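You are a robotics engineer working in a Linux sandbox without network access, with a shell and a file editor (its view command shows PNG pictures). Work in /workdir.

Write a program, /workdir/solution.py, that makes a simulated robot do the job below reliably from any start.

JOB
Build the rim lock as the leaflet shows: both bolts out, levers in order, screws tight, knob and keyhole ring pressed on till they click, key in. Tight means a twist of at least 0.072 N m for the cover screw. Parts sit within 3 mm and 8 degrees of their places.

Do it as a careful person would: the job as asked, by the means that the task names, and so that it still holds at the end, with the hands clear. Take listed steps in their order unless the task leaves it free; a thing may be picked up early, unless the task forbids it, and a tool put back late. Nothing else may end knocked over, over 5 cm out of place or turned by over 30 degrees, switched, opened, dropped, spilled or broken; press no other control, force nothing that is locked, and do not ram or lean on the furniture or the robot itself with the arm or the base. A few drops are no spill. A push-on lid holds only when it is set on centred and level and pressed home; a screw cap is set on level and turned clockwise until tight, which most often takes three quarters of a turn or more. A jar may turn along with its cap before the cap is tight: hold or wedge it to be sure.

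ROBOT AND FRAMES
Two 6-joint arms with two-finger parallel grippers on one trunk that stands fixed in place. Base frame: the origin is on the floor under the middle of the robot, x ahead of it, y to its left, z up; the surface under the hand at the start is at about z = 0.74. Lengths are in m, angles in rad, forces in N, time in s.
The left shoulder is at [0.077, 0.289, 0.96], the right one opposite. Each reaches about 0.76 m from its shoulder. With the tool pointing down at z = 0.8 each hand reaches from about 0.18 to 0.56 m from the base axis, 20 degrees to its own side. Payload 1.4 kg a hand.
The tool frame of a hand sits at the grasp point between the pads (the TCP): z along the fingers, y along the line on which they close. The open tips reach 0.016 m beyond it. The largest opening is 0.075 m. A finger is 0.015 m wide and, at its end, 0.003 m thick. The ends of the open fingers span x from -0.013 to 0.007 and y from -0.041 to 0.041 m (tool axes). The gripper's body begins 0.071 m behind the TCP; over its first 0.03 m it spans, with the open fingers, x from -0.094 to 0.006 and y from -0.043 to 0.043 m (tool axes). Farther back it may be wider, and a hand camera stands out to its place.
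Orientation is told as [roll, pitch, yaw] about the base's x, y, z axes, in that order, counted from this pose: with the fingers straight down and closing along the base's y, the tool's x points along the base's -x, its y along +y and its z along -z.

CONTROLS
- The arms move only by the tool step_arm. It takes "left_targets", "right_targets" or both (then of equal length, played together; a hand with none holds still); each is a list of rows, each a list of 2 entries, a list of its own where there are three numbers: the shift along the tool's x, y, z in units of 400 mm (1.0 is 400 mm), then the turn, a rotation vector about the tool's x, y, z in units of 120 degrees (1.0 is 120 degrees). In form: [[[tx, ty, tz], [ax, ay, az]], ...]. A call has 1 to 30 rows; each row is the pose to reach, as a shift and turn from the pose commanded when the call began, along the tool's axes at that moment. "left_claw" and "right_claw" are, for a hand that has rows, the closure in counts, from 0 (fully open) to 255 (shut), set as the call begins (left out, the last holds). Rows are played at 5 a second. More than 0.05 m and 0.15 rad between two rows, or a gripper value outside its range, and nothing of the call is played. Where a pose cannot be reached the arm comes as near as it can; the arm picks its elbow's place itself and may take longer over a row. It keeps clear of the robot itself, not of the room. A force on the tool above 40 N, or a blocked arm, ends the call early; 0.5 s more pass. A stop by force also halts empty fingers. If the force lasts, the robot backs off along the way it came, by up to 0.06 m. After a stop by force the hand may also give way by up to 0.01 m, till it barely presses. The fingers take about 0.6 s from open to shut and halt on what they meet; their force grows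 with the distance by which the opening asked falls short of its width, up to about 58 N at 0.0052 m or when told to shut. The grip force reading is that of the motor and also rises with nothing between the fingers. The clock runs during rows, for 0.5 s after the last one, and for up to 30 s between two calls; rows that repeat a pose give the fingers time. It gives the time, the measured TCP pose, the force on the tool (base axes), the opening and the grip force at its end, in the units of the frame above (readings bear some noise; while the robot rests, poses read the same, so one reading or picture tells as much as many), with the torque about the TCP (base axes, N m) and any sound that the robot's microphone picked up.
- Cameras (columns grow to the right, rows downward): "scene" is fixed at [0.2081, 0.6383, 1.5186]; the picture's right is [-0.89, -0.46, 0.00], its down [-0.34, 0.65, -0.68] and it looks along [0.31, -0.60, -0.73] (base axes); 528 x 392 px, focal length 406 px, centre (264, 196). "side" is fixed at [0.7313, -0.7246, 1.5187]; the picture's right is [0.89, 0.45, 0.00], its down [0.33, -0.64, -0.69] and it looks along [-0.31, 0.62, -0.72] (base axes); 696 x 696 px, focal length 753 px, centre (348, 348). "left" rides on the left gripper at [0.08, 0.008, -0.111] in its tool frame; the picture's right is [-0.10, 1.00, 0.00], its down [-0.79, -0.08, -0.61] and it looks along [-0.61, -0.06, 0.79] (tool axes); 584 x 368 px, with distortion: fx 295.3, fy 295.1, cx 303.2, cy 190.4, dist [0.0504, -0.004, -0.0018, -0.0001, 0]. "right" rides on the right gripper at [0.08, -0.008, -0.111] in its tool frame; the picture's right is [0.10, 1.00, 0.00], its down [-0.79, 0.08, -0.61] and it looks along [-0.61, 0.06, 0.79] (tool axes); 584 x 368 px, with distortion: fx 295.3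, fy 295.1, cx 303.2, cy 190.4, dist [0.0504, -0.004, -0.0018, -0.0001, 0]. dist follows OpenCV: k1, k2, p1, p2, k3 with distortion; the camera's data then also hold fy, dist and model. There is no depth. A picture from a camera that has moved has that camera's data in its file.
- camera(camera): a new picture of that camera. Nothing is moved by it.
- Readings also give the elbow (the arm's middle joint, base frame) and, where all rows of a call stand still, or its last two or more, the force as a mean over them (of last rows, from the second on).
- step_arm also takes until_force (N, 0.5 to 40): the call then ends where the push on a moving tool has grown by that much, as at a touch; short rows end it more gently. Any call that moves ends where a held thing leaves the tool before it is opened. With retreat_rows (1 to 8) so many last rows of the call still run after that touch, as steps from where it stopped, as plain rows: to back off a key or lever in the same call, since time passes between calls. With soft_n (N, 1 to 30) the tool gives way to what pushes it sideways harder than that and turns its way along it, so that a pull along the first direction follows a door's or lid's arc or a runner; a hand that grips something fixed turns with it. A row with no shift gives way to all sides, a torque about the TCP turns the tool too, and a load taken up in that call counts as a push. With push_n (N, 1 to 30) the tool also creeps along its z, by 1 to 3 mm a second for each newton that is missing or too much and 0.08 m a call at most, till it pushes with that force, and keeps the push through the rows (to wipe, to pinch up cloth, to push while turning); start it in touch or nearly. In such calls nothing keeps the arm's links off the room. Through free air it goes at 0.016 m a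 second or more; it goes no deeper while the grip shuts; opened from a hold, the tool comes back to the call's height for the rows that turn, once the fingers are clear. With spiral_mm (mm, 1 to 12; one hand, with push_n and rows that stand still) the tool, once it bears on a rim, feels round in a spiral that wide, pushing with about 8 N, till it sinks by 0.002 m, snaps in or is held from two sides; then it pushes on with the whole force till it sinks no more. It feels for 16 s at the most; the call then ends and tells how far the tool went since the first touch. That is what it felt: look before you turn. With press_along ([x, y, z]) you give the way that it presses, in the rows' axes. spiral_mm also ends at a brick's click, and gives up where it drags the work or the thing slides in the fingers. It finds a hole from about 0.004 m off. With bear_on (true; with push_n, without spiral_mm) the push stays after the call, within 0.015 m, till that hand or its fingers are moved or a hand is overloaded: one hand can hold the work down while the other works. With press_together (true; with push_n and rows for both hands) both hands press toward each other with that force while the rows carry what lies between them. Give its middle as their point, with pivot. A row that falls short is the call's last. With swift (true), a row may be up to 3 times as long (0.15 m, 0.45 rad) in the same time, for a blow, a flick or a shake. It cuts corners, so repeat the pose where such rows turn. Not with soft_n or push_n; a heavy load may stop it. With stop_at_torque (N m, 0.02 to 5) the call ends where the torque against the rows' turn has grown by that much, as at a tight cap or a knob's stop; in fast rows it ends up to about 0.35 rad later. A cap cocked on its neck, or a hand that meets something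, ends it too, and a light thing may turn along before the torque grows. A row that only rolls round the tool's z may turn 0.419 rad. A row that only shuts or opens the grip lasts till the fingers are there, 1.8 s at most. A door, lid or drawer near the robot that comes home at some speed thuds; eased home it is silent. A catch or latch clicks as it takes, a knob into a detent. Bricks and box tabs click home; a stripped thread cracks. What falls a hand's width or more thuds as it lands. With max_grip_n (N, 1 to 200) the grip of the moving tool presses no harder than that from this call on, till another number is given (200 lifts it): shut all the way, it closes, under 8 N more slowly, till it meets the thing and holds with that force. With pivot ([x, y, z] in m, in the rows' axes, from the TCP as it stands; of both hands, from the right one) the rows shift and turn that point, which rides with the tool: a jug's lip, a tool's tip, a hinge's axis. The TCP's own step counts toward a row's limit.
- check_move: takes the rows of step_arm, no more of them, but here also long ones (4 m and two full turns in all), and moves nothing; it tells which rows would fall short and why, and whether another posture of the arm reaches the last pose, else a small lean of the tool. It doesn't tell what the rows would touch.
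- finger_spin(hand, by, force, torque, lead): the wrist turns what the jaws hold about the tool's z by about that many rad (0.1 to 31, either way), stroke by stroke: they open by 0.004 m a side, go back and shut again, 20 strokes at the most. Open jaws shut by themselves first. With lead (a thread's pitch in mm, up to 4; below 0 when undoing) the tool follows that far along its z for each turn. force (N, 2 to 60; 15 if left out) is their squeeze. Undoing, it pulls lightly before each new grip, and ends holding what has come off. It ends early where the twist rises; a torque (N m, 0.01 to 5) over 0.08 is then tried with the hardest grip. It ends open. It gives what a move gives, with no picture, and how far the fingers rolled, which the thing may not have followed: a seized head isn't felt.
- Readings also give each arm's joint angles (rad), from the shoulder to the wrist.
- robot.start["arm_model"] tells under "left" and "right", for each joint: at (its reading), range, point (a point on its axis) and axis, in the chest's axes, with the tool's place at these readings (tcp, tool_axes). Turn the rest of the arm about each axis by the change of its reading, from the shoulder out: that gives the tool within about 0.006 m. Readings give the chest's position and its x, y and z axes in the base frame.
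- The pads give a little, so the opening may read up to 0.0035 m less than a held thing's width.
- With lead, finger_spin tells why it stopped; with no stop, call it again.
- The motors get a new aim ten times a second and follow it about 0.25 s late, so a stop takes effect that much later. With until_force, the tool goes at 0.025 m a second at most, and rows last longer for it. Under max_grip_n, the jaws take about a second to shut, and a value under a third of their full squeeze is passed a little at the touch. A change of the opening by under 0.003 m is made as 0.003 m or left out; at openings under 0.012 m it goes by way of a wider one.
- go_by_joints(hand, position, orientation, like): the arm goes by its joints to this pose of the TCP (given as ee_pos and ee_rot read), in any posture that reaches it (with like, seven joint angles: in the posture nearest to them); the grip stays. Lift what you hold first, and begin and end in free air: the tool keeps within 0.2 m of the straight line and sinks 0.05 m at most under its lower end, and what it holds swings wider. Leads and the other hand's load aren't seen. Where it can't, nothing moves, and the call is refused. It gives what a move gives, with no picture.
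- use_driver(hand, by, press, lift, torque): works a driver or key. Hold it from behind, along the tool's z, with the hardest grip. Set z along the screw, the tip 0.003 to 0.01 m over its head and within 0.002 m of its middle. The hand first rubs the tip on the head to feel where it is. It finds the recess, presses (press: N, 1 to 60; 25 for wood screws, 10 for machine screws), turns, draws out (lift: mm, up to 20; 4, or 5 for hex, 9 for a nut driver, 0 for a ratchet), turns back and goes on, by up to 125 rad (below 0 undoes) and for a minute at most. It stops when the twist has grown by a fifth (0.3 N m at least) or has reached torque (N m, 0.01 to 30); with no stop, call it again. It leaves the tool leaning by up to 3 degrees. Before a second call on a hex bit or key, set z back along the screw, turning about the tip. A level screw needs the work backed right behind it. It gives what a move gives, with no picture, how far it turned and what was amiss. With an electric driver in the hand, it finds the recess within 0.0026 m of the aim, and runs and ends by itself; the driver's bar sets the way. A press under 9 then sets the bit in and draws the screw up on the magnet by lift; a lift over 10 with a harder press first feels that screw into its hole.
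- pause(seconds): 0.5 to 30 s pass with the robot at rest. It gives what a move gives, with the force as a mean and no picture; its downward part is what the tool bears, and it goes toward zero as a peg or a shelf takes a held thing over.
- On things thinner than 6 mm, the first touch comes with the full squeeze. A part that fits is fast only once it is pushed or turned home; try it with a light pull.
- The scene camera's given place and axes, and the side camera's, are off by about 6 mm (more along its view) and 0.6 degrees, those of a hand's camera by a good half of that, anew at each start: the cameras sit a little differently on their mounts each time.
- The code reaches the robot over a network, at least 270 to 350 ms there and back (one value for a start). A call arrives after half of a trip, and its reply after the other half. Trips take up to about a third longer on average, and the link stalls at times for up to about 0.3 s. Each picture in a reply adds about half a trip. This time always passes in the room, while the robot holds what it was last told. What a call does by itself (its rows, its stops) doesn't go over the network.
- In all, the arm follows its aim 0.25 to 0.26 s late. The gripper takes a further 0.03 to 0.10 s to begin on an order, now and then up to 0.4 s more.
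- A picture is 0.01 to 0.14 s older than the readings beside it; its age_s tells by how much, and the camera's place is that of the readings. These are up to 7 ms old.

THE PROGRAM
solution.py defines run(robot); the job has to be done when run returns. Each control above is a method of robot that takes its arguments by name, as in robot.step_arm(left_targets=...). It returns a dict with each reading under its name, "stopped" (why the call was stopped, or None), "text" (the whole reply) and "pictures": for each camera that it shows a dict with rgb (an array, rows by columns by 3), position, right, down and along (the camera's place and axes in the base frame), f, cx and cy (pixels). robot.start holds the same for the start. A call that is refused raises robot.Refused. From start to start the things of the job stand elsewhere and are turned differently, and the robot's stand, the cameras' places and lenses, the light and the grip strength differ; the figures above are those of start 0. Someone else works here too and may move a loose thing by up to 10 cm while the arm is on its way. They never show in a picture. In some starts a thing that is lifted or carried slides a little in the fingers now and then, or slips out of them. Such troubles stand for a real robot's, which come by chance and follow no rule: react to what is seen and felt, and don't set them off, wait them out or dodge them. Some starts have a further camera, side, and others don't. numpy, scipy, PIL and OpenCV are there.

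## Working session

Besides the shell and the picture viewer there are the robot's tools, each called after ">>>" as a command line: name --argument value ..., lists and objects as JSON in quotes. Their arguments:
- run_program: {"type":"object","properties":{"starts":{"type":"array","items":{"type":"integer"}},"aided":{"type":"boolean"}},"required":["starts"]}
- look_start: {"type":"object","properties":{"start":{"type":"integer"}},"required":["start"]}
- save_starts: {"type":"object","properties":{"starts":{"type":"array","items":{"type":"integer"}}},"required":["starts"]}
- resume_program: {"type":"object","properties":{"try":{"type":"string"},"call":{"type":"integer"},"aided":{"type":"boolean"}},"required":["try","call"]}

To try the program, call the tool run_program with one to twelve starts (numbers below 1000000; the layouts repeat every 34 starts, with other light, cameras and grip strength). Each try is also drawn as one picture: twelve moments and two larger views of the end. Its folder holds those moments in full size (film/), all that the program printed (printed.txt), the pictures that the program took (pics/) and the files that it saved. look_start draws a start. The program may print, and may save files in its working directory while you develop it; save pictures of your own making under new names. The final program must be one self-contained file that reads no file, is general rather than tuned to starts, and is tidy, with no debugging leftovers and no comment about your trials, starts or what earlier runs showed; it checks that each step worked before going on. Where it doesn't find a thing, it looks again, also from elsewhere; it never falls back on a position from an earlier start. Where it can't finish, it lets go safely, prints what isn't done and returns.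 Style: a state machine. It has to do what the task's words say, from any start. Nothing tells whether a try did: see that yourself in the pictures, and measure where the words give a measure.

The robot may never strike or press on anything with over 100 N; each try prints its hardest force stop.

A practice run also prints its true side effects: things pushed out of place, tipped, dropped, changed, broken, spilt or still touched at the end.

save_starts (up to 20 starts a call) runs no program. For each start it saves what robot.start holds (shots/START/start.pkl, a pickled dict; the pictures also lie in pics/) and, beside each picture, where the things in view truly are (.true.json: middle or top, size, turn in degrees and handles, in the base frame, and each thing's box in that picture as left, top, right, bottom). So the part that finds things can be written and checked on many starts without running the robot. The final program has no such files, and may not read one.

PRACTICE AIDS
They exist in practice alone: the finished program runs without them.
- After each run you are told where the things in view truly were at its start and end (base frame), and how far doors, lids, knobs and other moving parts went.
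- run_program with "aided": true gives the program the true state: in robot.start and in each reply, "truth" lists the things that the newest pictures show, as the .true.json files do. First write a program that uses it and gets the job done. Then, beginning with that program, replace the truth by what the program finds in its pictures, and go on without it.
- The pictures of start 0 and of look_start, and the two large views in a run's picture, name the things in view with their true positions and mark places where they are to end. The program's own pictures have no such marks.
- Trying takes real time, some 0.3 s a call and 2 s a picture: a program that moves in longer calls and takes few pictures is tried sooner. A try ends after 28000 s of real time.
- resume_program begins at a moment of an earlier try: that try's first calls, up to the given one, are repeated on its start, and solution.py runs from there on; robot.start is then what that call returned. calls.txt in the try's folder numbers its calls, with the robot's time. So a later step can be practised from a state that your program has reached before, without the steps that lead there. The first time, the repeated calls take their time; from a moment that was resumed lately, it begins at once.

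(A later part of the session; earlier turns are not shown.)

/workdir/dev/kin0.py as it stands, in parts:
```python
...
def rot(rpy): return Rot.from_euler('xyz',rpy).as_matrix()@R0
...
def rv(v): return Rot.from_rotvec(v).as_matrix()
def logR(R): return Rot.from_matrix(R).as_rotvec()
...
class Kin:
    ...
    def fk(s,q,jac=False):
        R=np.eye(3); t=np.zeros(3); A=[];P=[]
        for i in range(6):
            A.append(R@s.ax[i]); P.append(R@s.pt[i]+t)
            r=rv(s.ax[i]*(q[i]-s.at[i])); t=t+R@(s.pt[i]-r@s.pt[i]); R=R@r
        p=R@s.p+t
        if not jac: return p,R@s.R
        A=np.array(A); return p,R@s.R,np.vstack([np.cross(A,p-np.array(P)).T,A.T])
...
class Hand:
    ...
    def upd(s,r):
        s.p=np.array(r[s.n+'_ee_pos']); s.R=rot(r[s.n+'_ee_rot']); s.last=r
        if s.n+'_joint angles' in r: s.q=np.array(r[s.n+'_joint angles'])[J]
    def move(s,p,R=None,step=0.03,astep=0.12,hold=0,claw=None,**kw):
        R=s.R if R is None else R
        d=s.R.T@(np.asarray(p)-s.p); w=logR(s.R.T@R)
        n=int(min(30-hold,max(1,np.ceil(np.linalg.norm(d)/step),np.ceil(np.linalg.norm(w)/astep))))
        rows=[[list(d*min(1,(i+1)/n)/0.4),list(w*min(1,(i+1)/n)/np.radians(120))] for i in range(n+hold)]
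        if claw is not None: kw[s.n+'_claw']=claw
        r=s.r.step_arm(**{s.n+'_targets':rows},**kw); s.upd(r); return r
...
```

>>> run_program --starts '[0]'

```text
start 0: the program ran to its end; ended at 287 s after 188 calls; force stops 0; side effects: none; picture: runs/006_start0/film.png
truly, at the start (base frame, m): brass deadbolt middle [0.624, -0.116, 0.749], turned -144.0 degrees; red lock lever middle [0.497, 0.041, 0.755], turned -92.0 degrees; yellow lock lever middle [0.324, 0.048, 0.755], turned -92.0 degrees; green lock lever middle [0.555, 0.039, 0.755], turned -92.0 degrees; blue lock lever middle [0.44, 0.043, 0.755], turned -92.0 degrees; white lock lever middle [0.382, 0.046, 0.755], turned -92.0 degrees; bevelled brass bolt middle [0.292, -0.218, 0.748], turned -72.0 degrees; latch spring middle [0.378, -0.342, 0.746], turned 1.0 degrees; brass follower middle [0.33, -0.427, 0.749], turned -38.0 degrees; black lock cover middle [0.51, -0.391, 0.761], turned -26.0 degrees; square spindle middle [0.667, 0.173, 0.771], turned -72.0 degrees; brass knob rose middle [0.629, 0.359, 0.744], turned -6.0 degrees; long bit key middle [0.508, 0.262, 0.743], turned -180.0 degrees; cover screw middle [0.283, 0.326, 0.744], turned 142.0 degrees; cover screw middle [0.345, -0.135, 0.743], turned 165.0 degrees; white china knob middle [0.519, 0.356, 0.764], turned -110.0 degrees
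truly, at the end (base frame, m): brass deadbolt middle [0.624, -0.116, 0.749], turned -144.0 degrees; red lock lever middle [0.497, 0.041, 0.755], turned -92.0 degrees; yellow lock lever middle [0.324, 0.048, 0.755], turned -92.0 degrees; green lock lever middle [0.555, 0.039, 0.755], turned -92.0 degrees; blue lock lever middle [0.44, 0.043, 0.755], turned -92.0 degrees; white lock lever middle [0.382, 0.046, 0.755], turned -92.0 degrees; bevelled brass bolt middle [0.292, -0.218, 0.748], turned -72.0 degrees; latch spring middle [0.378, -0.342, 0.746], turned 1.0 degrees; brass follower middle [0.33, -0.427, 0.749], turned -38.0 degrees; black lock cover middle [0.51, -0.391, 0.761], turned -26.0 degrees; square spindle middle [0.667, 0.173, 0.771], turned -72.0 degrees; brass knob rose middle [0.654, 0.312, 0.744], turned -7.0 degrees; long bit key middle [0.508, 0.262, 0.743], turned -180.0 degrees; cover screw middle [0.283, 0.326, 0.744], turned 142.0 degrees; cover screw middle [0.345, -0.135, 0.743], turned 165.0 degrees; white china knob middle [0.519, 0.356, 0.764], turned -110.0 degrees
skip case 0 -15; skip driver 0 0; skip dead 0 0; skip dead 30 10; skip dead -10 20; skip lever 0 0; skip lever -70 10; skip rose 0 0; skip spindle 0 0; skip spindle 30 20;
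```

```bash
cd /workdir; ls runs/006_start0; cat > tools/mont.py <<'E'
import cv2, numpy as np
def mont(ims,cols,out='/tmp/a.png',labels=None):
    h=max(i.shape[0] for i in ims); w=max(i.shape[1] for i in ims)
    W=np.zeros((h*((len(ims)+cols-1)//cols),w*cols,3),np.uint8)
    for k,i in enumerate(ims):
        if i.ndim==2: i=np.dstack([i]*3)
        y,x=(k//cols)*h,(k%cols)*w; W[y:y+i.shape[0],x:x+i.shape[1]]=i
        if labels: cv2.putText(W,str(labels[k]),(x+3,y+14),cv2.FONT_HERSHEY_SIMPLEX,0.5,(255,255,0),1)
    cv2.imwrite(out,W[:,:,::-1])
E
python3 -c "
import sys; sys.path.insert(0,'tools')
from mont import *
import pickle
L=pickle.load(open('runs/006_start0/log.pkl','rb'))
print([(i,l['tag']) for i,l in enumerate(L)])
mont([L[i]['pic']['rgb'] for i in range(9)],3,labels=list(range(9)))
"
```

```text
calls.txt
film
film.png
log.pkl
pics
printed.txt
solution.py
[(0, 'case'), (1, 'case'), (2, 'case'), (3, 'case'), (4, 'case'), (5, 'case'), (6, 'case'), (7, 'case'), (8, 'cover'), (9, 'cover'), (10, 'cover'), (11, 'driver'), (12, 'driver'), (13, 'follower'), (14, 'follower'), (15, 'follower'), (16, 'spring'), (17, 'spring'), (18, 'spring'), (19, 'latch'), (20, 'latch'), (21, 'latch'), (22, 'screw'), (23, 'screw'), (24, 'screw'), (25, 'claw'), (26, 'claw'), (27, 'claw'), (28, 'claw'), (29, 'claw'), (30, 'claw'), (31, 'lever'), (32, 'lever'), (33, 'lever'), (34, 'lever'), (35, 'key'), (36, 'key'), (37, 'key'), (38, 'screw'), (39, 'screw'), (40, 'screw'), (41, 'knob'), (42, 'knob'), (43, 'knob'), (44, 'rose'), (45, 'rose'), (46, 'spindle'), (47, 'claw'), (48, 'claw'), (49, 'claw'), (50, 'claw'), (51, 'claw'), (52, 'claw')]
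```

View /tmp/a.png

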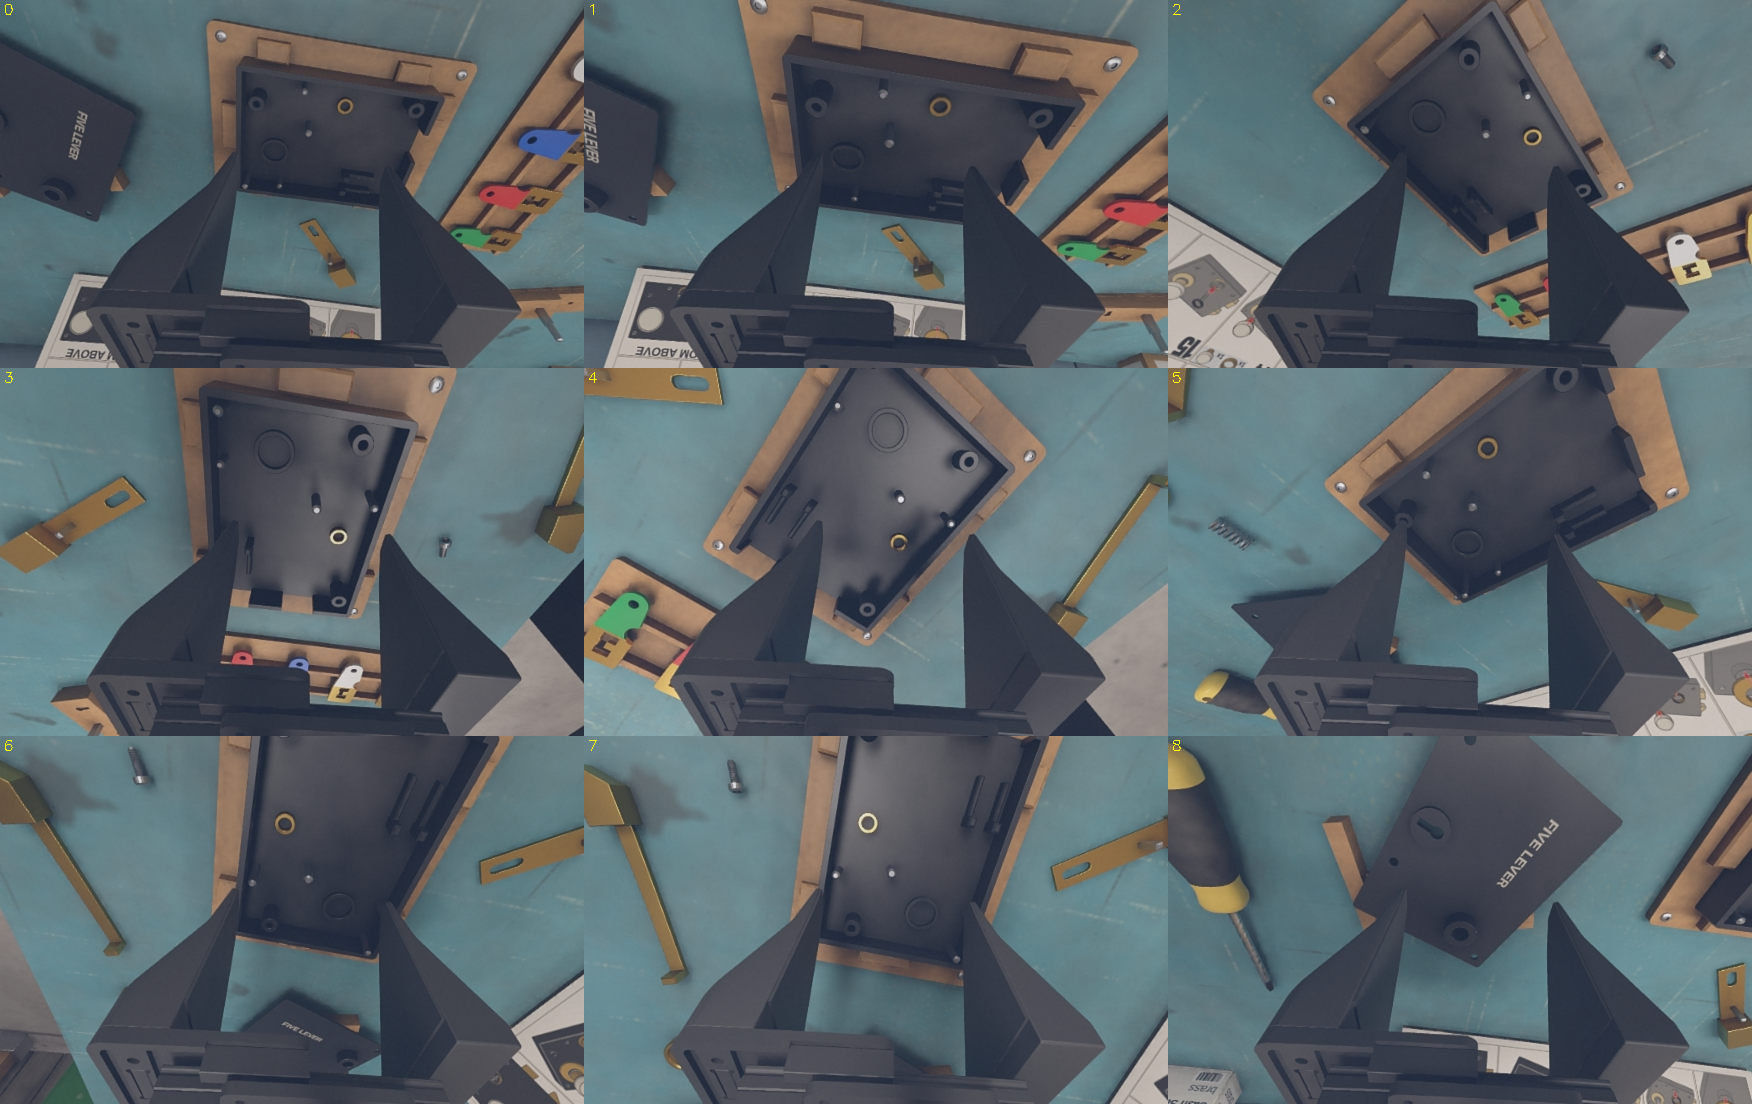

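```bash
cd /workdir; python3 -c "
import sys; sys.path.insert(0,'tools')
from mont import *
import pickle
L=pickle.load(open('runs/006_start0/log.pkl','rb'))
I=[11,13,14,16,19,20,22,31,32,35,36,38,41,43,44,46,28,30]
mont([cv2.resize(L[i]['pic']['rgb'][0:240,140:480],None,fx=1.3,fy=1.3,interpolation=cv2.INTER_CUBIC) for i in I],4,labels=I)
"
```

```text
(no output)
```

View /tmp/a.png

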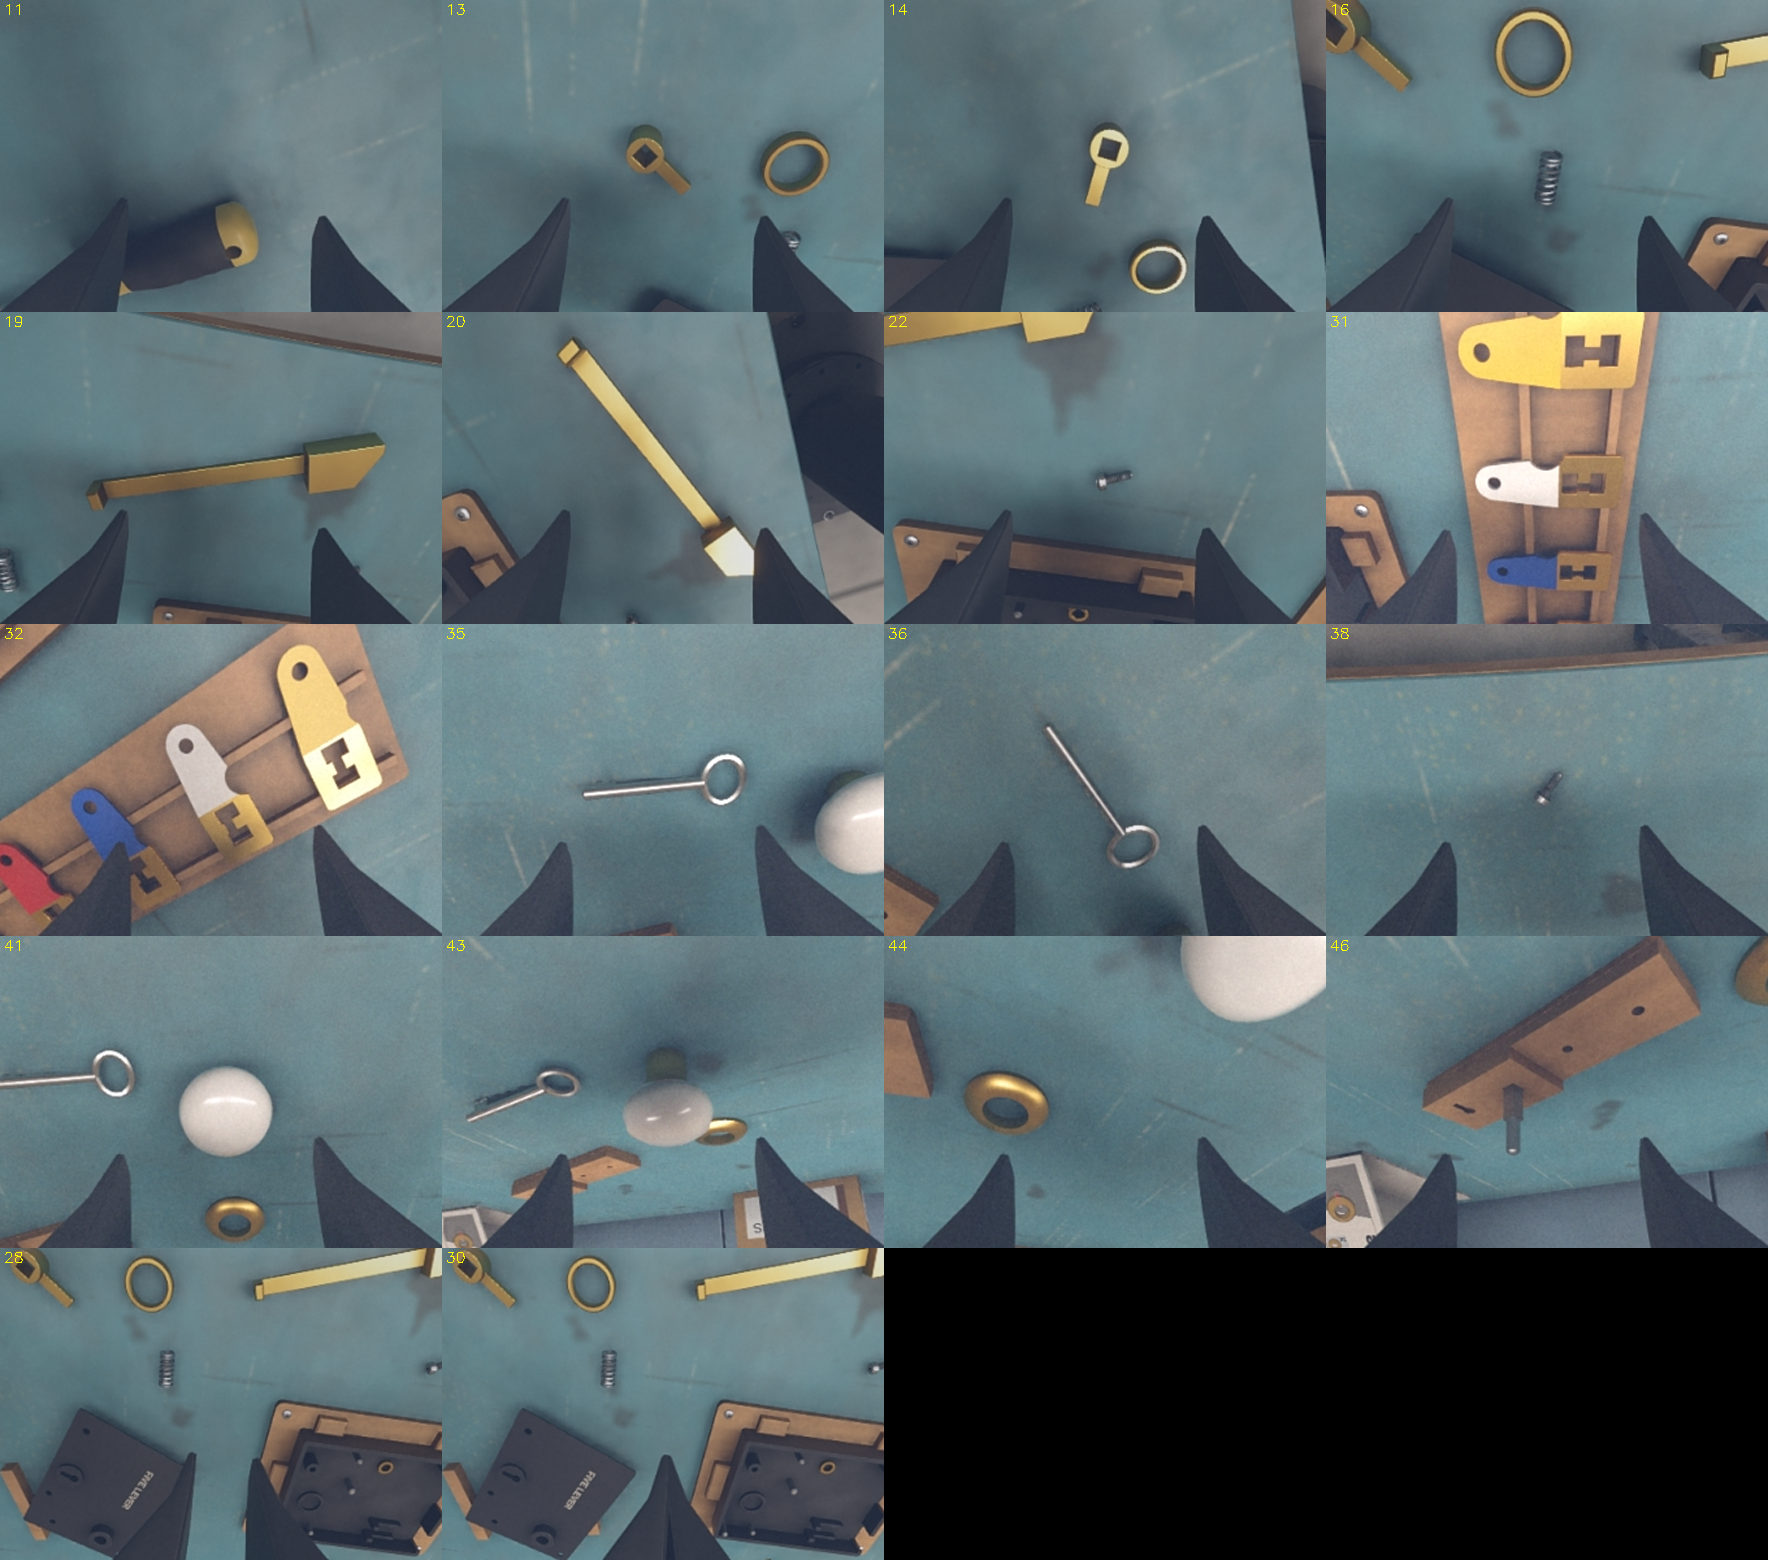

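```bash
cd /workdir; ls -l --time-style=full-iso runs/006_start0/solution.py runs/006_start0/film.png runs/006_start0/pics | awk '{print $7,$9}' | sed -n '1,4p;12,14p;$p'; cat > tools/sfm.py <<'E'
import sys; sys.path.insert(0,'/workdir/dev'); sys.path.insert(0,'/workdir/tools')
from kin0 import *
import cv2
from scipy.optimize import least_squares
from scipy.sparse import lil_matrix
def K(p): return np.array([[p['f'],0,p['cx']],[0,p.get('fy',p['f']),p['cy']],[0,0,1]]),np.array(p.get('dist',np.zeros(5)))
def campose(p):
    R=np.array([p['right'],p['down'],p['along']]).T; u,_,v=np.linalg.svd(R); return np.array(p['position']),u@v
def proj(p,c,R,X):
    Y=(X-c)@R; x=Y[...,0]/Y[...,2]; y=Y[...,1]/Y[...,2]; k1,k2,p1,p2,k3=p.get('dist',np.zeros(5)); r=x*x+y*y; s=1+k1*r+k2*r*r
    return np.stack([p['f']*(x*s+2*p1*x*y+p2*(r+2*x*x))+p['cx'],p.get('fy',p['f'])*(y*s+p1*(r+2*y*y)+2*p2*x*y)+p['cy']],-1),Y[...,2]
def fingermask(hand,m=6):
    M=np.ones((368,584),np.uint8)
    P=np.array([(236,150),(240,160),(225,292),(312,298),(312,335),(378,338),(380,175),(388,165),(425,215),(524,305),(490,368),(100,368),(85,308),(165,225)])
    if hand=='left': P=np.array([(236,165),(245,175),(245,335),(315,335),(315,300),(400,290),(380,160),(388,150),(460,230),(535,305),(520,368),(130,368),(100,308),(195,220)])
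    cv2.fillPoly(M,[P],0); return cv2.erode(M,np.ones((2*m+1,2*m+1),np.uint8))
def rectify(p,c,R,x0,y0,nx,ny,res,z,mask=None):
    X=np.stack(np.meshgrid(x0+np.arange(nx)*res,y0+np.arange(ny)*res,[z],indexing='ij'),-1)[:,:,0]
    uv,d=proj(p,c,R,X); Y=(X-c)@R; bad=(d<0.02)|(np.hypot(Y[...,0],Y[...,1])>1.5*d); uv[bad]=-10; uv=uv.astype(np.float32)
    im=cv2.remap(p['rgb'],uv[...,0],uv[...,1],cv2.INTER_CUBIC)
    m=cv2.remap(np.ones(p['rgb'].shape[:2],np.uint8) if mask is None else mask,uv[...,0],uv[...,1],cv2.INTER_NEAREST)
    return im,m,uv,d
if __name__=='__main__':
    from mont import mont
    L=pickle.load(open('/workdir/runs/006_start0/log.pkl','rb'))
    ims=[]
    for i in [0,2,4,6,16,19]:
        p=L[i]['pic']; c,R=campose(p); im,m,uv,d=rectify(p,c,R,0.2,-0.5,500,600,0.001,0.74,fingermask('right'))
        g=cv2.cvtColor(im,cv2.COLOR_RGB2GRAY).astype(np.float32); g=np.clip(128+12*(cv2.GaussianBlur(g,(0,0),1)-cv2.GaussianBlur(g,(0,0),6)),0,255).astype(np.uint8)*m
        ims.append(g)
    mont(ims,3)
E
python3 tools/sfm.py
```

```text
00:00:00.000000000 runs/006_start0/film.png
05:16:19.421553715 runs/006_start0/solution.py
 
 
00:00:00.000000000 000_side.json
00:00:00.000000000 000_side.png
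00:00:00.000000000 005_right.json
00:00:00.000000000 221_left.png
```

View /tmp/a.png

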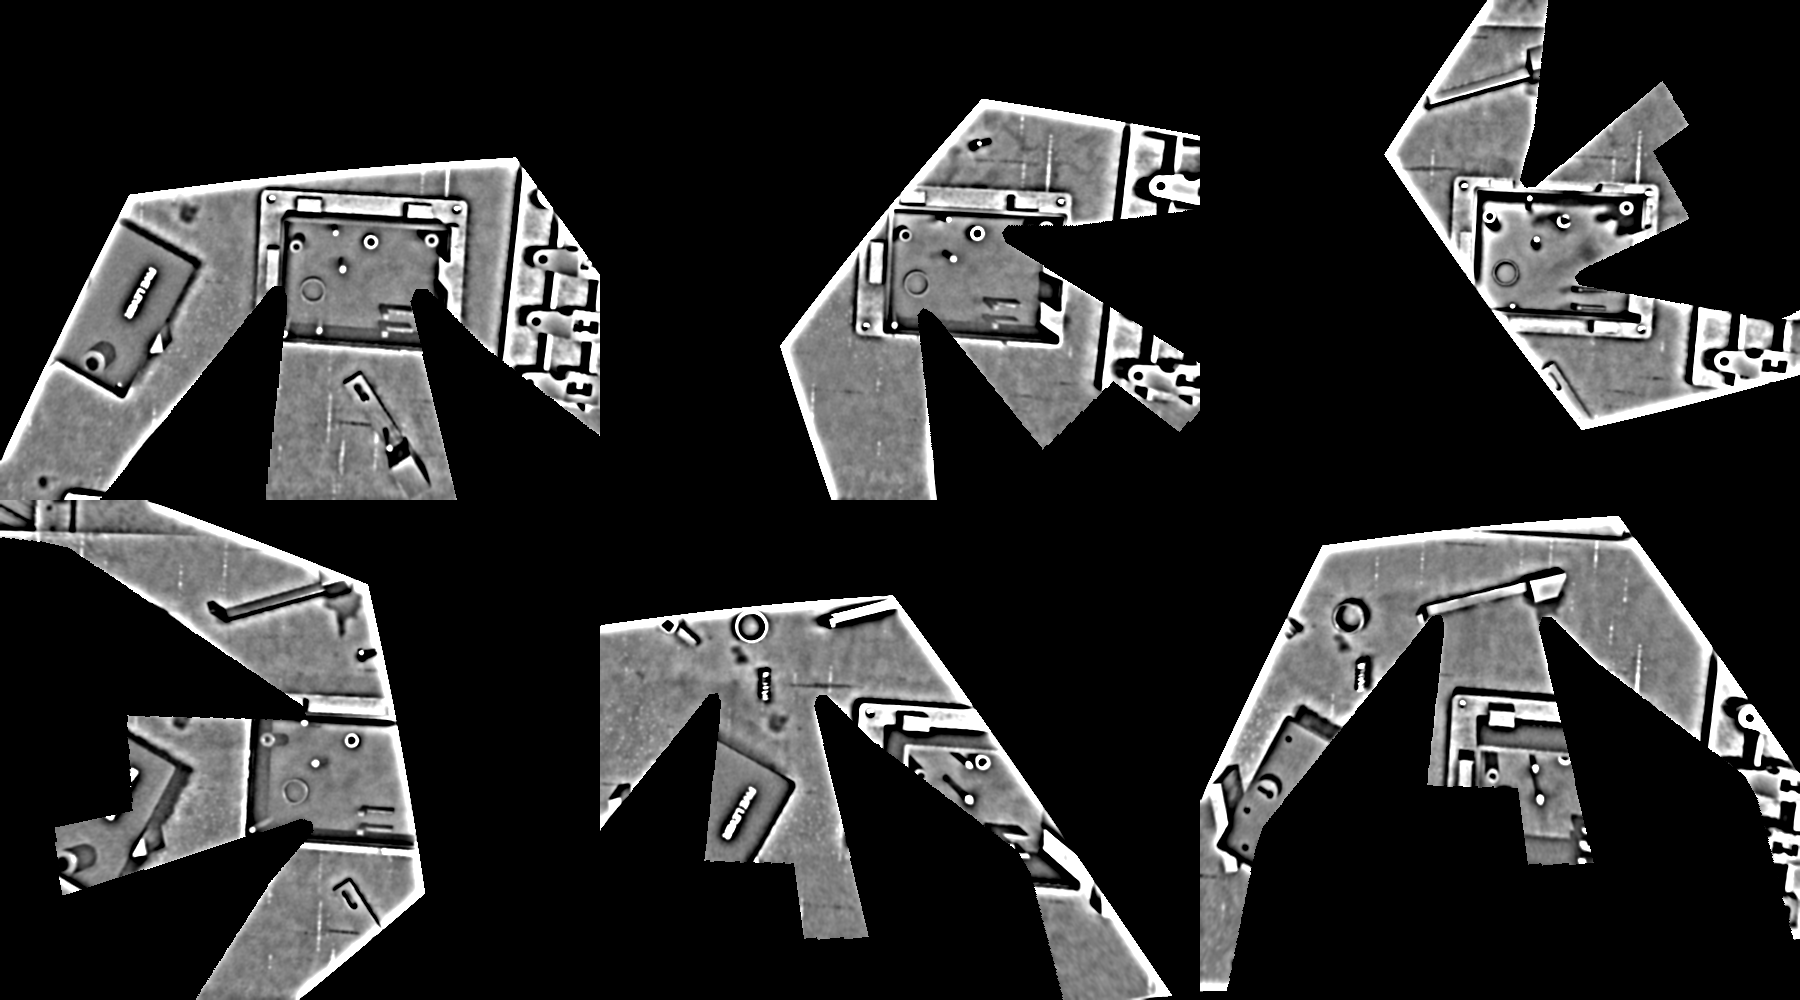

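```bash
cd /workdir; cat > tools/ba.py <<'E'
from sfm import *
def tablemask(rgb):
    f=cv2.GaussianBlur(rgb.astype(np.float32),(0,0),1.5)+8
    a=np.log(f[...,1]/f[...,0]); b=np.log(f[...,2]/f[...,1])
    m=((a>0.07)&(b<0.6*a+0.02)).astype(np.uint8)
    m=cv2.morphologyEx(m,cv2.MORPH_CLOSE,np.ones((5,5),np.uint8))
    return cv2.erode(m,np.ones((7,7),np.uint8))
X0,Y0,NX,NY=0.15,-0.75,650,1400
def feat(l,c,R,table):
    p=l['pic']; fm=fingermask(l['hand'])
    if table: fm=fm*l.setdefault('tm',tablemask(p['rgb']))
    im,m,uv,d=rectify(p,c,R,X0,Y0,NX,NY,0.001,0.74 if table else 0.745,fm); m=cv2.erode((m*(d<0.42)).astype(np.uint8),np.ones((3,3),np.uint8)).astype(np.float32)
    g=np.log(im.astype(np.float32).sum(2)+30)
    B=lambda s: cv2.GaussianBlur(g*m,(0,0),s)/(cv2.GaussianBlur(m,(0,0),s)+1e-4)
    h=(B(1.0)-B(5)) if table else (B(2)-B(8))
    return (np.tanh(h/(0.025 if table else 0.06))*m).astype(np.float32),m,uv
def match(A,B,rad,w,thr,step):
    a,ma,ua=A; b,mb,ub=B; out=[]
    ok=cv2.blur(ma*mb,(2*w+1,2*w+1))
    for i in range(w+rad,NX-w-rad-1,step):
        for j in np.arange(w+rad,NY-w-rad-1,step)[ok[i,w+rad:NY-w-rad-1:step]>0.6]:
            if ua[i,j,0]<0 or not ma[i,j]: continue
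            s=cv2.matchTemplate(b[i-w-rad:i+w+rad+1,j-w-rad:j+w+rad+1],a[i-w:i+w+1,j-w:j+w+1],cv2.TM_CCORR_NORMED)
            y,x=np.unravel_index(s.argmax(),s.shape)
            if s[y,x]<thr or min(x,y)==0 or max(x,y)==2*rad: continue
            cy,cx=s[y-1,x]+s[y+1,x]-2*s[y,x],s[y,x-1]+s[y,x+1]-2*s[y,x]
            if max(cx,cy)>-0.01: continue
            dy=(s[y-1,x]-s[y+1,x])/2/cy; dx=(s[y,x-1]-s[y,x+1])/2/cx
            out.append((i,j,i+y-rad+dy,j+x-rad+dx))
    return np.array(out).reshape(-1,4)
def solve(L,poses=None,sched=((False,28,24,0.5,16,4),(False,12,20,0.5,14,3),(True,6,16,0.45,12,1),(True,3,14,0.45,10,0.4))):
    nom=[campose(l['pic']) for l in L]; poses=poses or list(nom); n=len(L)
    for table,rad,w,thr,step,fs in sched:
        F=[feat(l,*poses[i],table) for i,l in enumerate(L)]; I=[];Jx=[];DA=[];DB=[]; z=0.74 if table else 0.745
        for i in range(n):
            for j in range(i):
                if (F[i][1]*F[j][1]).sum()<2000: continue
                m=match(F[i],F[j],rad,w,thr,step)
                if len(m)<4: continue
                if len(m)>60: m=m[np.random.choice(len(m),60,False)]
                W=lambda u: np.c_[X0+u[:,0]*.001,Y0+u[:,1]*.001,np.full(len(u),z)]
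                DA.append((W(m[:,:2])-poses[i][0])@poses[i][1]); DB.append((W(m[:,2:])-poses[j][0])@poses[j][1]); I+=[i]*len(m); Jx+=[j]*len(m)
        I=np.array(I);Jx=np.array(Jx);DA=np.vstack(DA);DB=np.vstack(DB)
        C0=np.array([p[0] for p in nom]); Rn=np.array([p[1] for p in nom])
        def P(x): x=x.reshape(n,6); return C0+x[:,:3],Rot.from_rotvec(x[:,3:]).as_matrix()@Rn
        def res(x):
            C,R=P(x)
            def hit(k,D): d=np.einsum('nij,nj->ni',R[k],D); t=(z-C[k,2])/d[:,2]; return C[k,:2]+d[:,:2]*t[:,None],t
            (a,ta),(b,tb)=hit(I,DA),hit(Jx,DB)
            return ((a-b)*1000*(2/(ta+tb))[:,None]).ravel()
        x=np.array([np.r_[p[0]-q[0],logR(p[1]@q[1].T)] for p,q in zip(poses,nom)]).ravel()
        pw=np.tile([1/.01]*3+[1/.06]*3,n)
        for it in range(8):
            r=res(x); Jm=np.zeros((len(r),6*n),np.float32)
            for k in range(6*n): d=np.zeros(6*n); d[k]=1e-6; Jm[:,k]=(res(x+d)-r)/1e-6
            e=np.hypot(r[::2],r[1::2]); wt=np.repeat(1/(1+(e/(fs*(3 if it<3 else 1)))**2),2)/fs**2/4
            H=(Jm.T*wt)@Jm; x=x-np.linalg.solve(H+np.diag(pw**2),Jm.T@(wt*r)+pw**2*x)
        C,R=P(x); poses=list(zip(C,R)); print(table,len(I),np.percentile(e,[50,75,90]).round(2),flush=True)
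    return poses,np.sqrt(np.diag(np.linalg.inv(H+np.diag(pw**2)))).reshape(n,6),np.bincount(np.r_[I,Jx],minlength=n)
if __name__=='__main__':
    L=pickle.load(open('/workdir/runs/006_start0/log.pkl','rb')); idx=list(range(26))+list(range(31,48))
    S=[L[i] for i in idx]; poses,sd,cnt=solve(S)
    pickle.dump(dict(zip(idx,poses)),open('/workdir/runs/006_start0/poses.pkl','wb'))
    np.set_printoptions(precision=1,suppress=True,linewidth=200)
    for i,l,(c,R),s,k in zip(idx,S,poses,sd,cnt):
        c0,Rn=campose(l['pic']); dR=R@Rn.T; tcp=c+dR@(l['p']-c0)
        print(i,l['tag'][:4],k,'tcp',(tcp-l['p'])*1000,'rot base',np.degrees(logR(dR)),'tool',np.degrees(l['R'].T@logR(dR)),'q',np.degrees(l['q']).round(0).astype(int))
E
cd tools; time python3 ba.py
```

```text
False 14356 [ 4.05  8.19 17.03]
False 18267 [3.39 6.18 9.76]
True 13898 [0.54 0.98 1.75]
True 22190 [0.48 0.89 1.45]
0 case 1687 tcp [-1.5 -5.6  0.4] rot base [-1.5 -0.9  1.9] tool [ 1.5 -0.9 -1.9] q [18 39 77 64 90 18]
1 case 1110 tcp [-2.1 -5.8 -0.3] rot base [-2.  -0.7  1.8] tool [ 1.6 -0.7 -2.1] q [19 39 91 41 93 19]
2 case 1464 tcp [ 3.8 -6.4  0.8] rot base [-1.2 -0.9  1.9] tool [ 1.5  0.2 -1.9] q [ 21  46  75  59  90 -24]
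3 case 1365 tcp [ 8.6 -3.2  0.7] rot base [-0.9 -0.7  1.9] tool [ 0.7  0.9 -1.9] q [ 24  43  83  55  90 -66]
4 case 1315 tcp [9.7 1.3 1.9] rot base [-1.2 -0.   1.9] tool [-0.  1. -2.] q [ 33  39  92  49 105 -87]
5 case 1554 tcp [-5.8 -0.8 -0. ] rot base [-1.7 -0.4  2.2] tool [ 0.9 -1.5 -2.2] q [14 43 80 56 90 59]
6 case 1199 tcp [-5.5  4.  -0. ] rot base [-1.6 -0.1  2.1] tool [ 0.  -1.6 -2.1] q [13 37 91 51 90 98]
7 case 1208 tcp [-5.9  4.1  0.3] rot base [-1.5 -0.9  2. ] tool [-0.1 -1.5 -2.2] q [ 3 39 95 47 70 88]
8 cove 960 tcp [-6.2 -1.4  0.3] rot base [-0.8 -0.4  2.2] tool [ 0.8 -0.4 -2.2] q [-11  59  51  69  90 -11]
9 cove 1361 tcp [ 1.6 -3.1  1.4] rot base [-0.3 -0.2  1.9] tool [ 0.6  0.2 -1.9] q [ -3  60  52  72  99 -61]
10 cove 1014 tcp [-10.4   5.8   0.2] rot base [-1.1  0.6  2. ] tool [ 0.6 -0.8 -2.2] q [-11  47  74  55  98  58]
11 driv 534 tcp [-1.6  2.6 -0.1] rot base [ 0.4 -0.   2. ] tool [ 0.2 -0.4 -2. ] q [-27  63  47  69 100 -87]
12 driv 496 tcp [-12.8  10.3  -2. ] rot base [-0.5  0.7  2. ] tool [ 0.5 -0.2 -2.1] q [-36  60  52  60  96  33]
13 foll 1219 tcp [-5.1  0.4  0.9] rot base [-0.7 -0.5  2. ] tool [ 0.7 -0.5 -2. ] q [-22  25 114  42  90 -22]
14 foll 976 tcp [2.6 0.6 2.2] rot base [-0.2 -0.3  1.9] tool [ 0.7  0.  -1.9] q [-10  24 120  40  99 -70]
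15 foll 934 tcp [-9.1  9.1  0.2] rot base [-0.8  0.5  2. ] tool [ 0.4 -0.6 -2.1] q [-25  16 126  31  97  44]
16 spri 1467 tcp [-4.  -1.7  1.4] rot base [-1.1 -0.6  2. ] tool [ 1.1 -0.6 -2. ] q [ -7  28 109  43  90  -7]
17 spri 1124 tcp [ 4.8 -1.7  2.5] rot base [-0.4 -0.5  2. ] tool [ 1.   0.1 -1.9] q [  5  31 108  47  98 -55]
18 spri 1246 tcp [-7.7  6.7  0.9] rot base [-1.3  0.4  2.1] tool [ 0.5 -1.1 -2.2] q [ -8  19 122  34  99  61]
19 latc 1516 tcp [-0.7 -2.3  0.9] rot base [-1.5 -1.   2.2] tool [ 1.5 -1.  -2.2] q [ 17  15 128  37  90  16]
20 latc 1213 tcp [ 8.5 -2.   1.6] rot base [-0.7 -1.   2. ] tool [ 1.6  0.1 -1.8] q [ 29  25 118  46  94 -30]
21 latc 1150 tcp [-4.4  4.4  0.3] rot base [-1.7 -0.   1.9] tool [ 0.2 -1.6 -2. ] q [ 19   8 137  36 100  89]
22 scre 1772 tcp [ 0.8 -5.5  0.4] rot base [-1.7 -1.   1.9] tool [ 1.6 -1.1 -1.9] q [ 27  30 106  43  90  27]
23 scre 1029 tcp [ 9.8 -3.9  0.4] rot base [-0.6 -1.   2.1] tool [ 1.5  0.  -1.8] q [ 36  41  91  57  94 -24]
24 scre 1298 tcp [-2.9  2.5 -0.5] rot base [-1.9 -0.1  1.9] tool [ 0.2 -1.8 -2. ] q [ 30  25 116  42 100 100]
25 claw 1577 tcp [-3.8 -1.1  0.6] rot base [-1.2 -0.7  2.2] tool [ 1.2 -0.7 -2.2] q [  0  13 100  66  90   0]
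31 leve 842 tcp [ 0.2 -1.7  1.9] rot base [-1.7  0.4  1.3] tool [ 1.7  0.4 -1.3] q [35 45 79 56 90 35]
32 leve 619 tcp [ 5.8 -4.8  4.7] rot base [-1.7  0.1  1. ] tool [ 0.9  1.5 -0.9] q [27 39 93 49 81 87]
33 leve 388 tcp [0.3 6.7 0.5] rot base [-1.5  0.7  1. ] tool [ 1.  -1.2 -1.2] q [ 38  35  95  42  85 -31]
34 leve 1130 tcp [ 5.7 -6.5  4. ] rot base [-1.7 -0.   1.1] tool [ 1.1  1.5 -0.9] q [21 68 37 76 80 81]
35 key 1000 tcp [ 3.3 -6.2  2.5] rot base [-2.2 -0.6  1. ] tool [ 2.2 -0.6 -1. ] q [ 4 57 58 65 90  4]
36 key 821 tcp [10.9 -8.3  4.8] rot base [-1.9 -1.1  1.2] tool [ 2.   1.1 -0.8] q [-4 62 55 70 82 55]
37 key 1127 tcp [3.4 3.  1.4] rot base [-2.1 -0.4  1.1] tool [ 0.2 -2.1 -1.1] q [  5  46  79  51  81 -64]
38 scre 359 tcp [ 6.6 -4.8  3.5] rot base [-2.2 -1.2  1. ] tool [ 2.2 -1.2 -1. ] q [ -6  12 133  35  90  -6]
39 scre 589 tcp [14.6 -6.   4.8] rot base [-1.8 -2.   1.2] tool [ 2.8  0.6 -0.8] q [-20  19 128  41  84  39]
40 scre 448 tcp [7.2 3.5 2.1] rot base [-2.1 -1.1  0.9] tool [-0.4 -2.3 -0.9] q [ -7   4 142  32  80 -76]
41 knob 929 tcp [ 5.4 -6.5  2.1] rot base [-2.2 -1.1  1.1] tool [ 2.2 -1.1 -1.1] q [-6 59 48 73 90 -6]
42 knob 648 tcp [ 5.8 -7.6  1.7] rot base [-2.7 -1.2  0.5] tool [ 2.6  0.3 -1.4] q [-5 34 95 34 99 24]
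43 knob 952 tcp [ 3.2 -3.9  1.9] rot base [-2.6 -0.8 -0.3] tool [ 1.9 -1.7 -1. ] q [-14  24 117   9  71 -29]
44 rose 484 tcp [ 5.4 -8.7  0.6] rot base [-2.7 -1.2  0.4] tool [ 2.6  0.3 -1.4] q [-4 62 49 52 99 25]
45 rose 663 tcp [ 2.2 -5.   1.5] rot base [-2.6 -0.6 -0.2] tool [ 2.  -1.5 -1.1] q [-12  47  84  19  73 -27]
46 spin 809 tcp [-0.9 -2.4  0.4] rot base [-2.5 -0.  -0.3] tool [ 2.1 -0.9 -1.1] q [  8  51  70  25  83 -10]
47 claw 784 tcp [ 5.  -4.8  2.1] rot base [-2.2 -1.   1. ] tool [ 2.2 -1.1 -1. ] q [  0  14 101  65  90   0]
real	1m31.072s
user	1m34.169s
sys	0m2.040s
```

```bash
cd /workdir/tools; cat > kinfit.py <<'E'
from sfm import *
np.set_printoptions(precision=2,suppress=True,linewidth=200)
L=pickle.load(open('/workdir/runs/006_start0/log.pkl','rb')); P=pickle.load(open('/workdir/runs/006_start0/poses.pkl','rb'))
s=pickle.load(open('/workdir/shots/0/start.pkl','rb'))
for hand in ['right','left']:
    k=Kin(s['arm_model'][hand],np.array(s['chest position'])); I=[i for i in P if L[i]['hand']==hand]
    print(hand,'fk vs reading mm',np.abs([k.fk(L[i]['q'])[0]-L[i]['p'] for i in I]).max(0)*1000, np.degrees(np.abs([logR(k.fk(L[i]['q'])[1]@L[i]['R'].T) for i in I]).max(0)))
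    print('cam in tool',np.std([L[i]['R'].T@(campose(L[i]['pic'])[0]-L[i]['p']) for i in I],0)*1000,np.mean([L[i]['R'].T@(campose(L[i]['pic'])[0]-L[i]['p']) for i in I],0)*1000)
    def res(x,mode):
        out=[]
        for i in I:
            l=L[i]; p,R,Jc=k.fk(l['q'],True); c0,Rn=campose(l['pic'])
            com=-R[:,2]*0.12; tau=-(Jc[2]+np.cross(Jc[3:].T,com)[:,2])
            dq=x[:6]+x[6:12]*tau*(mode>0)
            p2,R2=k.fk(l['q']+dq); dR=R2@R.T
            c=p2+dR@(c0-p)+R2@x[12:15]; Rc=rv(R2@x[15:18])@dR@Rn
            c=c+np.array([x[18],x[19],x[22]])+x[20]*(c-[0.4,0,0.74])
            ct,Rt=P[i]; e=logR(Rt@Rc.T)
            out+=list((ct-c+np.cross(e,p-c0))*1000)+list(np.degrees(e)*3)
        return np.r_[out,x/np.array([.05]*6+[.2]*6+[.005]*3+[.03]*3+[.01,.01,.02,1,.003])*0.3]
    for mode in [0,1]:
        r=least_squares(res,np.zeros(23),args=(mode,)); e=r.fun[:6*len(I)].reshape(-1,6)
        print(mode,'rms mm',e[:,:3].std(0),'deg',e[:,3:].std(0)/3); x=r.x
        print(' off',np.degrees(x[:6]),'comp',x[6:12],'mount',x[12:15]*1000,np.degrees(x[15:18]),'g',x[18:]*1000)
E
python3 kinfit.py
```

```text
right fk vs reading mm [0.58 0.47 0.63] [0.09 0.18 0.14]
cam in tool [0.18 0.23 0.13] [  80.26   -7.81 -110.8 ]
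0 rms mm [0.48 0.52 0.81] deg [0.44 0.13 0.12]
 off [-0.71  0.14  0.38 -0.57  0.91 -2.57] comp [-0. -0. -0.  0. -0.  0.] mount [ 6.46 -4.37 -3.62] [ 0.31 -0.47 -0.17] g [  0.52   5.42 -17.23   0.     1.87]
1 rms mm [0.33 0.46 0.6 ] deg [0.41 0.16 0.12]
 off [-0.66 -1.79  1.27  0.31  0.97 -2.5 ] comp [ 0.    0.06 -0.08  0.27  0.21 -0.03] mount [ 6.61 -4.32 -2.88] [ 0.25  0.1  -0.21] g [  1.36   5.85 -15.1    0.    -1.44]
left fk vs reading mm [0.6  0.72 0.42] [0.11 0.14 0.13]
cam in tool [0.63 0.27 0.22] [  80.54    8.49 -110.38]
0 rms mm [0.56 0.61 0.81] deg [0.29 0.22 0.12]
 off [ 0.42  0.16  0.49 -1.47 -1.86  1.16] comp [-0. -0.  0.  0. -0. -0.] mount [ 7.22 -2.61 -3.45] [ 0.23 -0.02 -0.37] g [  7.87  10.43 -13.47  -0.     4.71]
1 rms mm [0.43 0.56 0.81] deg [0.3  0.11 0.12]
 off [ 0.4  -0.79  0.7  -1.36 -1.89  1.08] comp [-0.    0.02  0.    0.06  0.08 -0.05] mount [ 7.21 -2.82 -2.1 ] [ 0.22  0.15 -0.46] g [  8.44  10.06 -11.97   0.     4.3 ]
```

```bash
cd /workdir; cat dev/kin0.py > solution.py; cat >> solution.py <<'E'
np.set_printoptions(precision=2,suppress=True,linewidth=200)
def run(robot):
    f=open('out.txt','w')
    def P(*a): print(*a,file=f,flush=True)
    h=Hand(robot,'right'); R=rot([0,0,0])
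    t=np.array([0.27,-0.34,0.80]); h.move(t,R); P('err',(h.p-t)*1000,np.degrees(logR(h.R)-logR(R)))
    t=np.array([0.45,-0.2,0.83]); h.move(t,R); P('err',(h.p-t)*1000,np.degrees(logR(h.R@R.T)))
    for i in range(3): r=robot.pause(seconds=1); h.upd(r); P('pause',(h.p-t)*1000,r['right_mean force'])
    def rel(d,n=1,hold=0,**kw):
        p0=h.p; R_=h.R; d=np.array(d)/1000; e=R.T@d/0.4
        r=robot.step_arm(right_targets=[[list(e*min(1,(i+1)/n)),[0,0,0]] for i in range(n+hold)],**kw); h.upd(r)
        P(d*1000,hold,'->',(h.p-p0)*1000,np.degrees(logR(h.R@R_.T)),r['right_wrist_force'],r['stopped'] or '',round(r['time'],1)); return r
    for ax in range(3):
        for s in [0.3,0.3,0.3,1,-0.3,-0.3,-1,-2,5]:
            rel(np.eye(3)[ax]*s)
    rel([0,0,0],hold=5); rel([1,0,0],hold=5); rel([-1,0,0],hold=5)
    h.move([0.4,-0.06,0.80],R,claw=255); h.move([0.27,-0.06,0.80],R); h.move([0.27,-0.06,0.775],R)
    for F in [1,2,4]:
        r=rel([0,0,-30],n=15,until_force=F); P(h.p)
        r=robot.pause(seconds=1); h.upd(r); P('pause',h.p*1000,r['right_mean force'])
        rel([0,0,10]);rel([0,0,5])
    P(r['text'])
    r=rel([0,0,0],hold=10,push_n=2); P(r['text'])
    r=rel([0,0,0],hold=10,push_n=10); P(h.p*1000)
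    for i in range(4): rel([0,0,1])
    rel([0,0,10]); P(h.p*1000)
    for i in range(10): rel([0,0,-2])
    rel([0,0,30])
E
```

```text
(no output)
```

>>> run_program --starts '[0]'

```text
start 0: the program ran to its end; ended at 89 s after 68 calls; force stops 0; side effects: none; picture: runs/007_start0/film.png
truly, at the start (base frame, m): brass deadbolt middle [0.624, -0.116, 0.749], turned -144.0 degrees; red lock lever middle [0.497, 0.041, 0.755], turned -92.0 degrees; yellow lock lever middle [0.324, 0.048, 0.755], turned -92.0 degrees; green lock lever middle [0.555, 0.039, 0.755], turned -92.0 degrees; blue lock lever middle [0.44, 0.043, 0.755], turned -92.0 degrees; white lock lever middle [0.382, 0.046, 0.755], turned -92.0 degrees; bevelled brass bolt middle [0.292, -0.218, 0.748], turned -72.0 degrees; latch spring middle [0.378, -0.342, 0.746], turned 1.0 degrees; brass follower middle [0.33, -0.427, 0.749], turned -38.0 degrees; black lock cover middle [0.51, -0.391, 0.761], turned -26.0 degrees; square spindle middle [0.667, 0.173, 0.771], turned -72.0 degrees; brass knob rose middle [0.629, 0.359, 0.744], turned -6.0 degrees; long bit key middle [0.508, 0.262, 0.743], turned -180.0 degrees; cover screw middle [0.283, 0.326, 0.744], turned 142.0 degrees; cover screw middle [0.345, -0.135, 0.743], turned 165.0 degrees; white china knob middle [0.519, 0.356, 0.764], turned -110.0 degrees
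truly, at the end (base frame, m): brass deadbolt middle [0.624, -0.116, 0.749], turned -144.0 degrees; red lock lever middle [0.497, 0.041, 0.755], turned -92.0 degrees; yellow lock lever middle [0.324, 0.048, 0.755], turned -92.0 degrees; green lock lever middle [0.555, 0.039, 0.755], turned -92.0 degrees; blue lock lever middle [0.44, 0.043, 0.755], turned -92.0 degrees; white lock lever middle [0.382, 0.046, 0.755], turned -92.0 degrees; bevelled brass bolt middle [0.292, -0.218, 0.748], turned -72.0 degrees; latch spring middle [0.378, -0.342, 0.746], turned 1.0 degrees; brass follower middle [0.33, -0.427, 0.749], turned -38.0 degrees; black lock cover middle [0.51, -0.391, 0.761], turned -26.0 degrees; square spindle middle [0.667, 0.173, 0.771], turned -72.0 degrees; brass knob rose middle [0.629, 0.359, 0.744], turned -6.0 degrees; long bit key middle [0.508, 0.262, 0.743], turned -180.0 degrees; cover screw middle [0.283, 0.326, 0.744], turned 142.0 degrees; cover screw middle [0.345, -0.135, 0.743], turned 165.0 degrees; white china knob middle [0.519, 0.356, 0.764], turned -110.0 degrees
```

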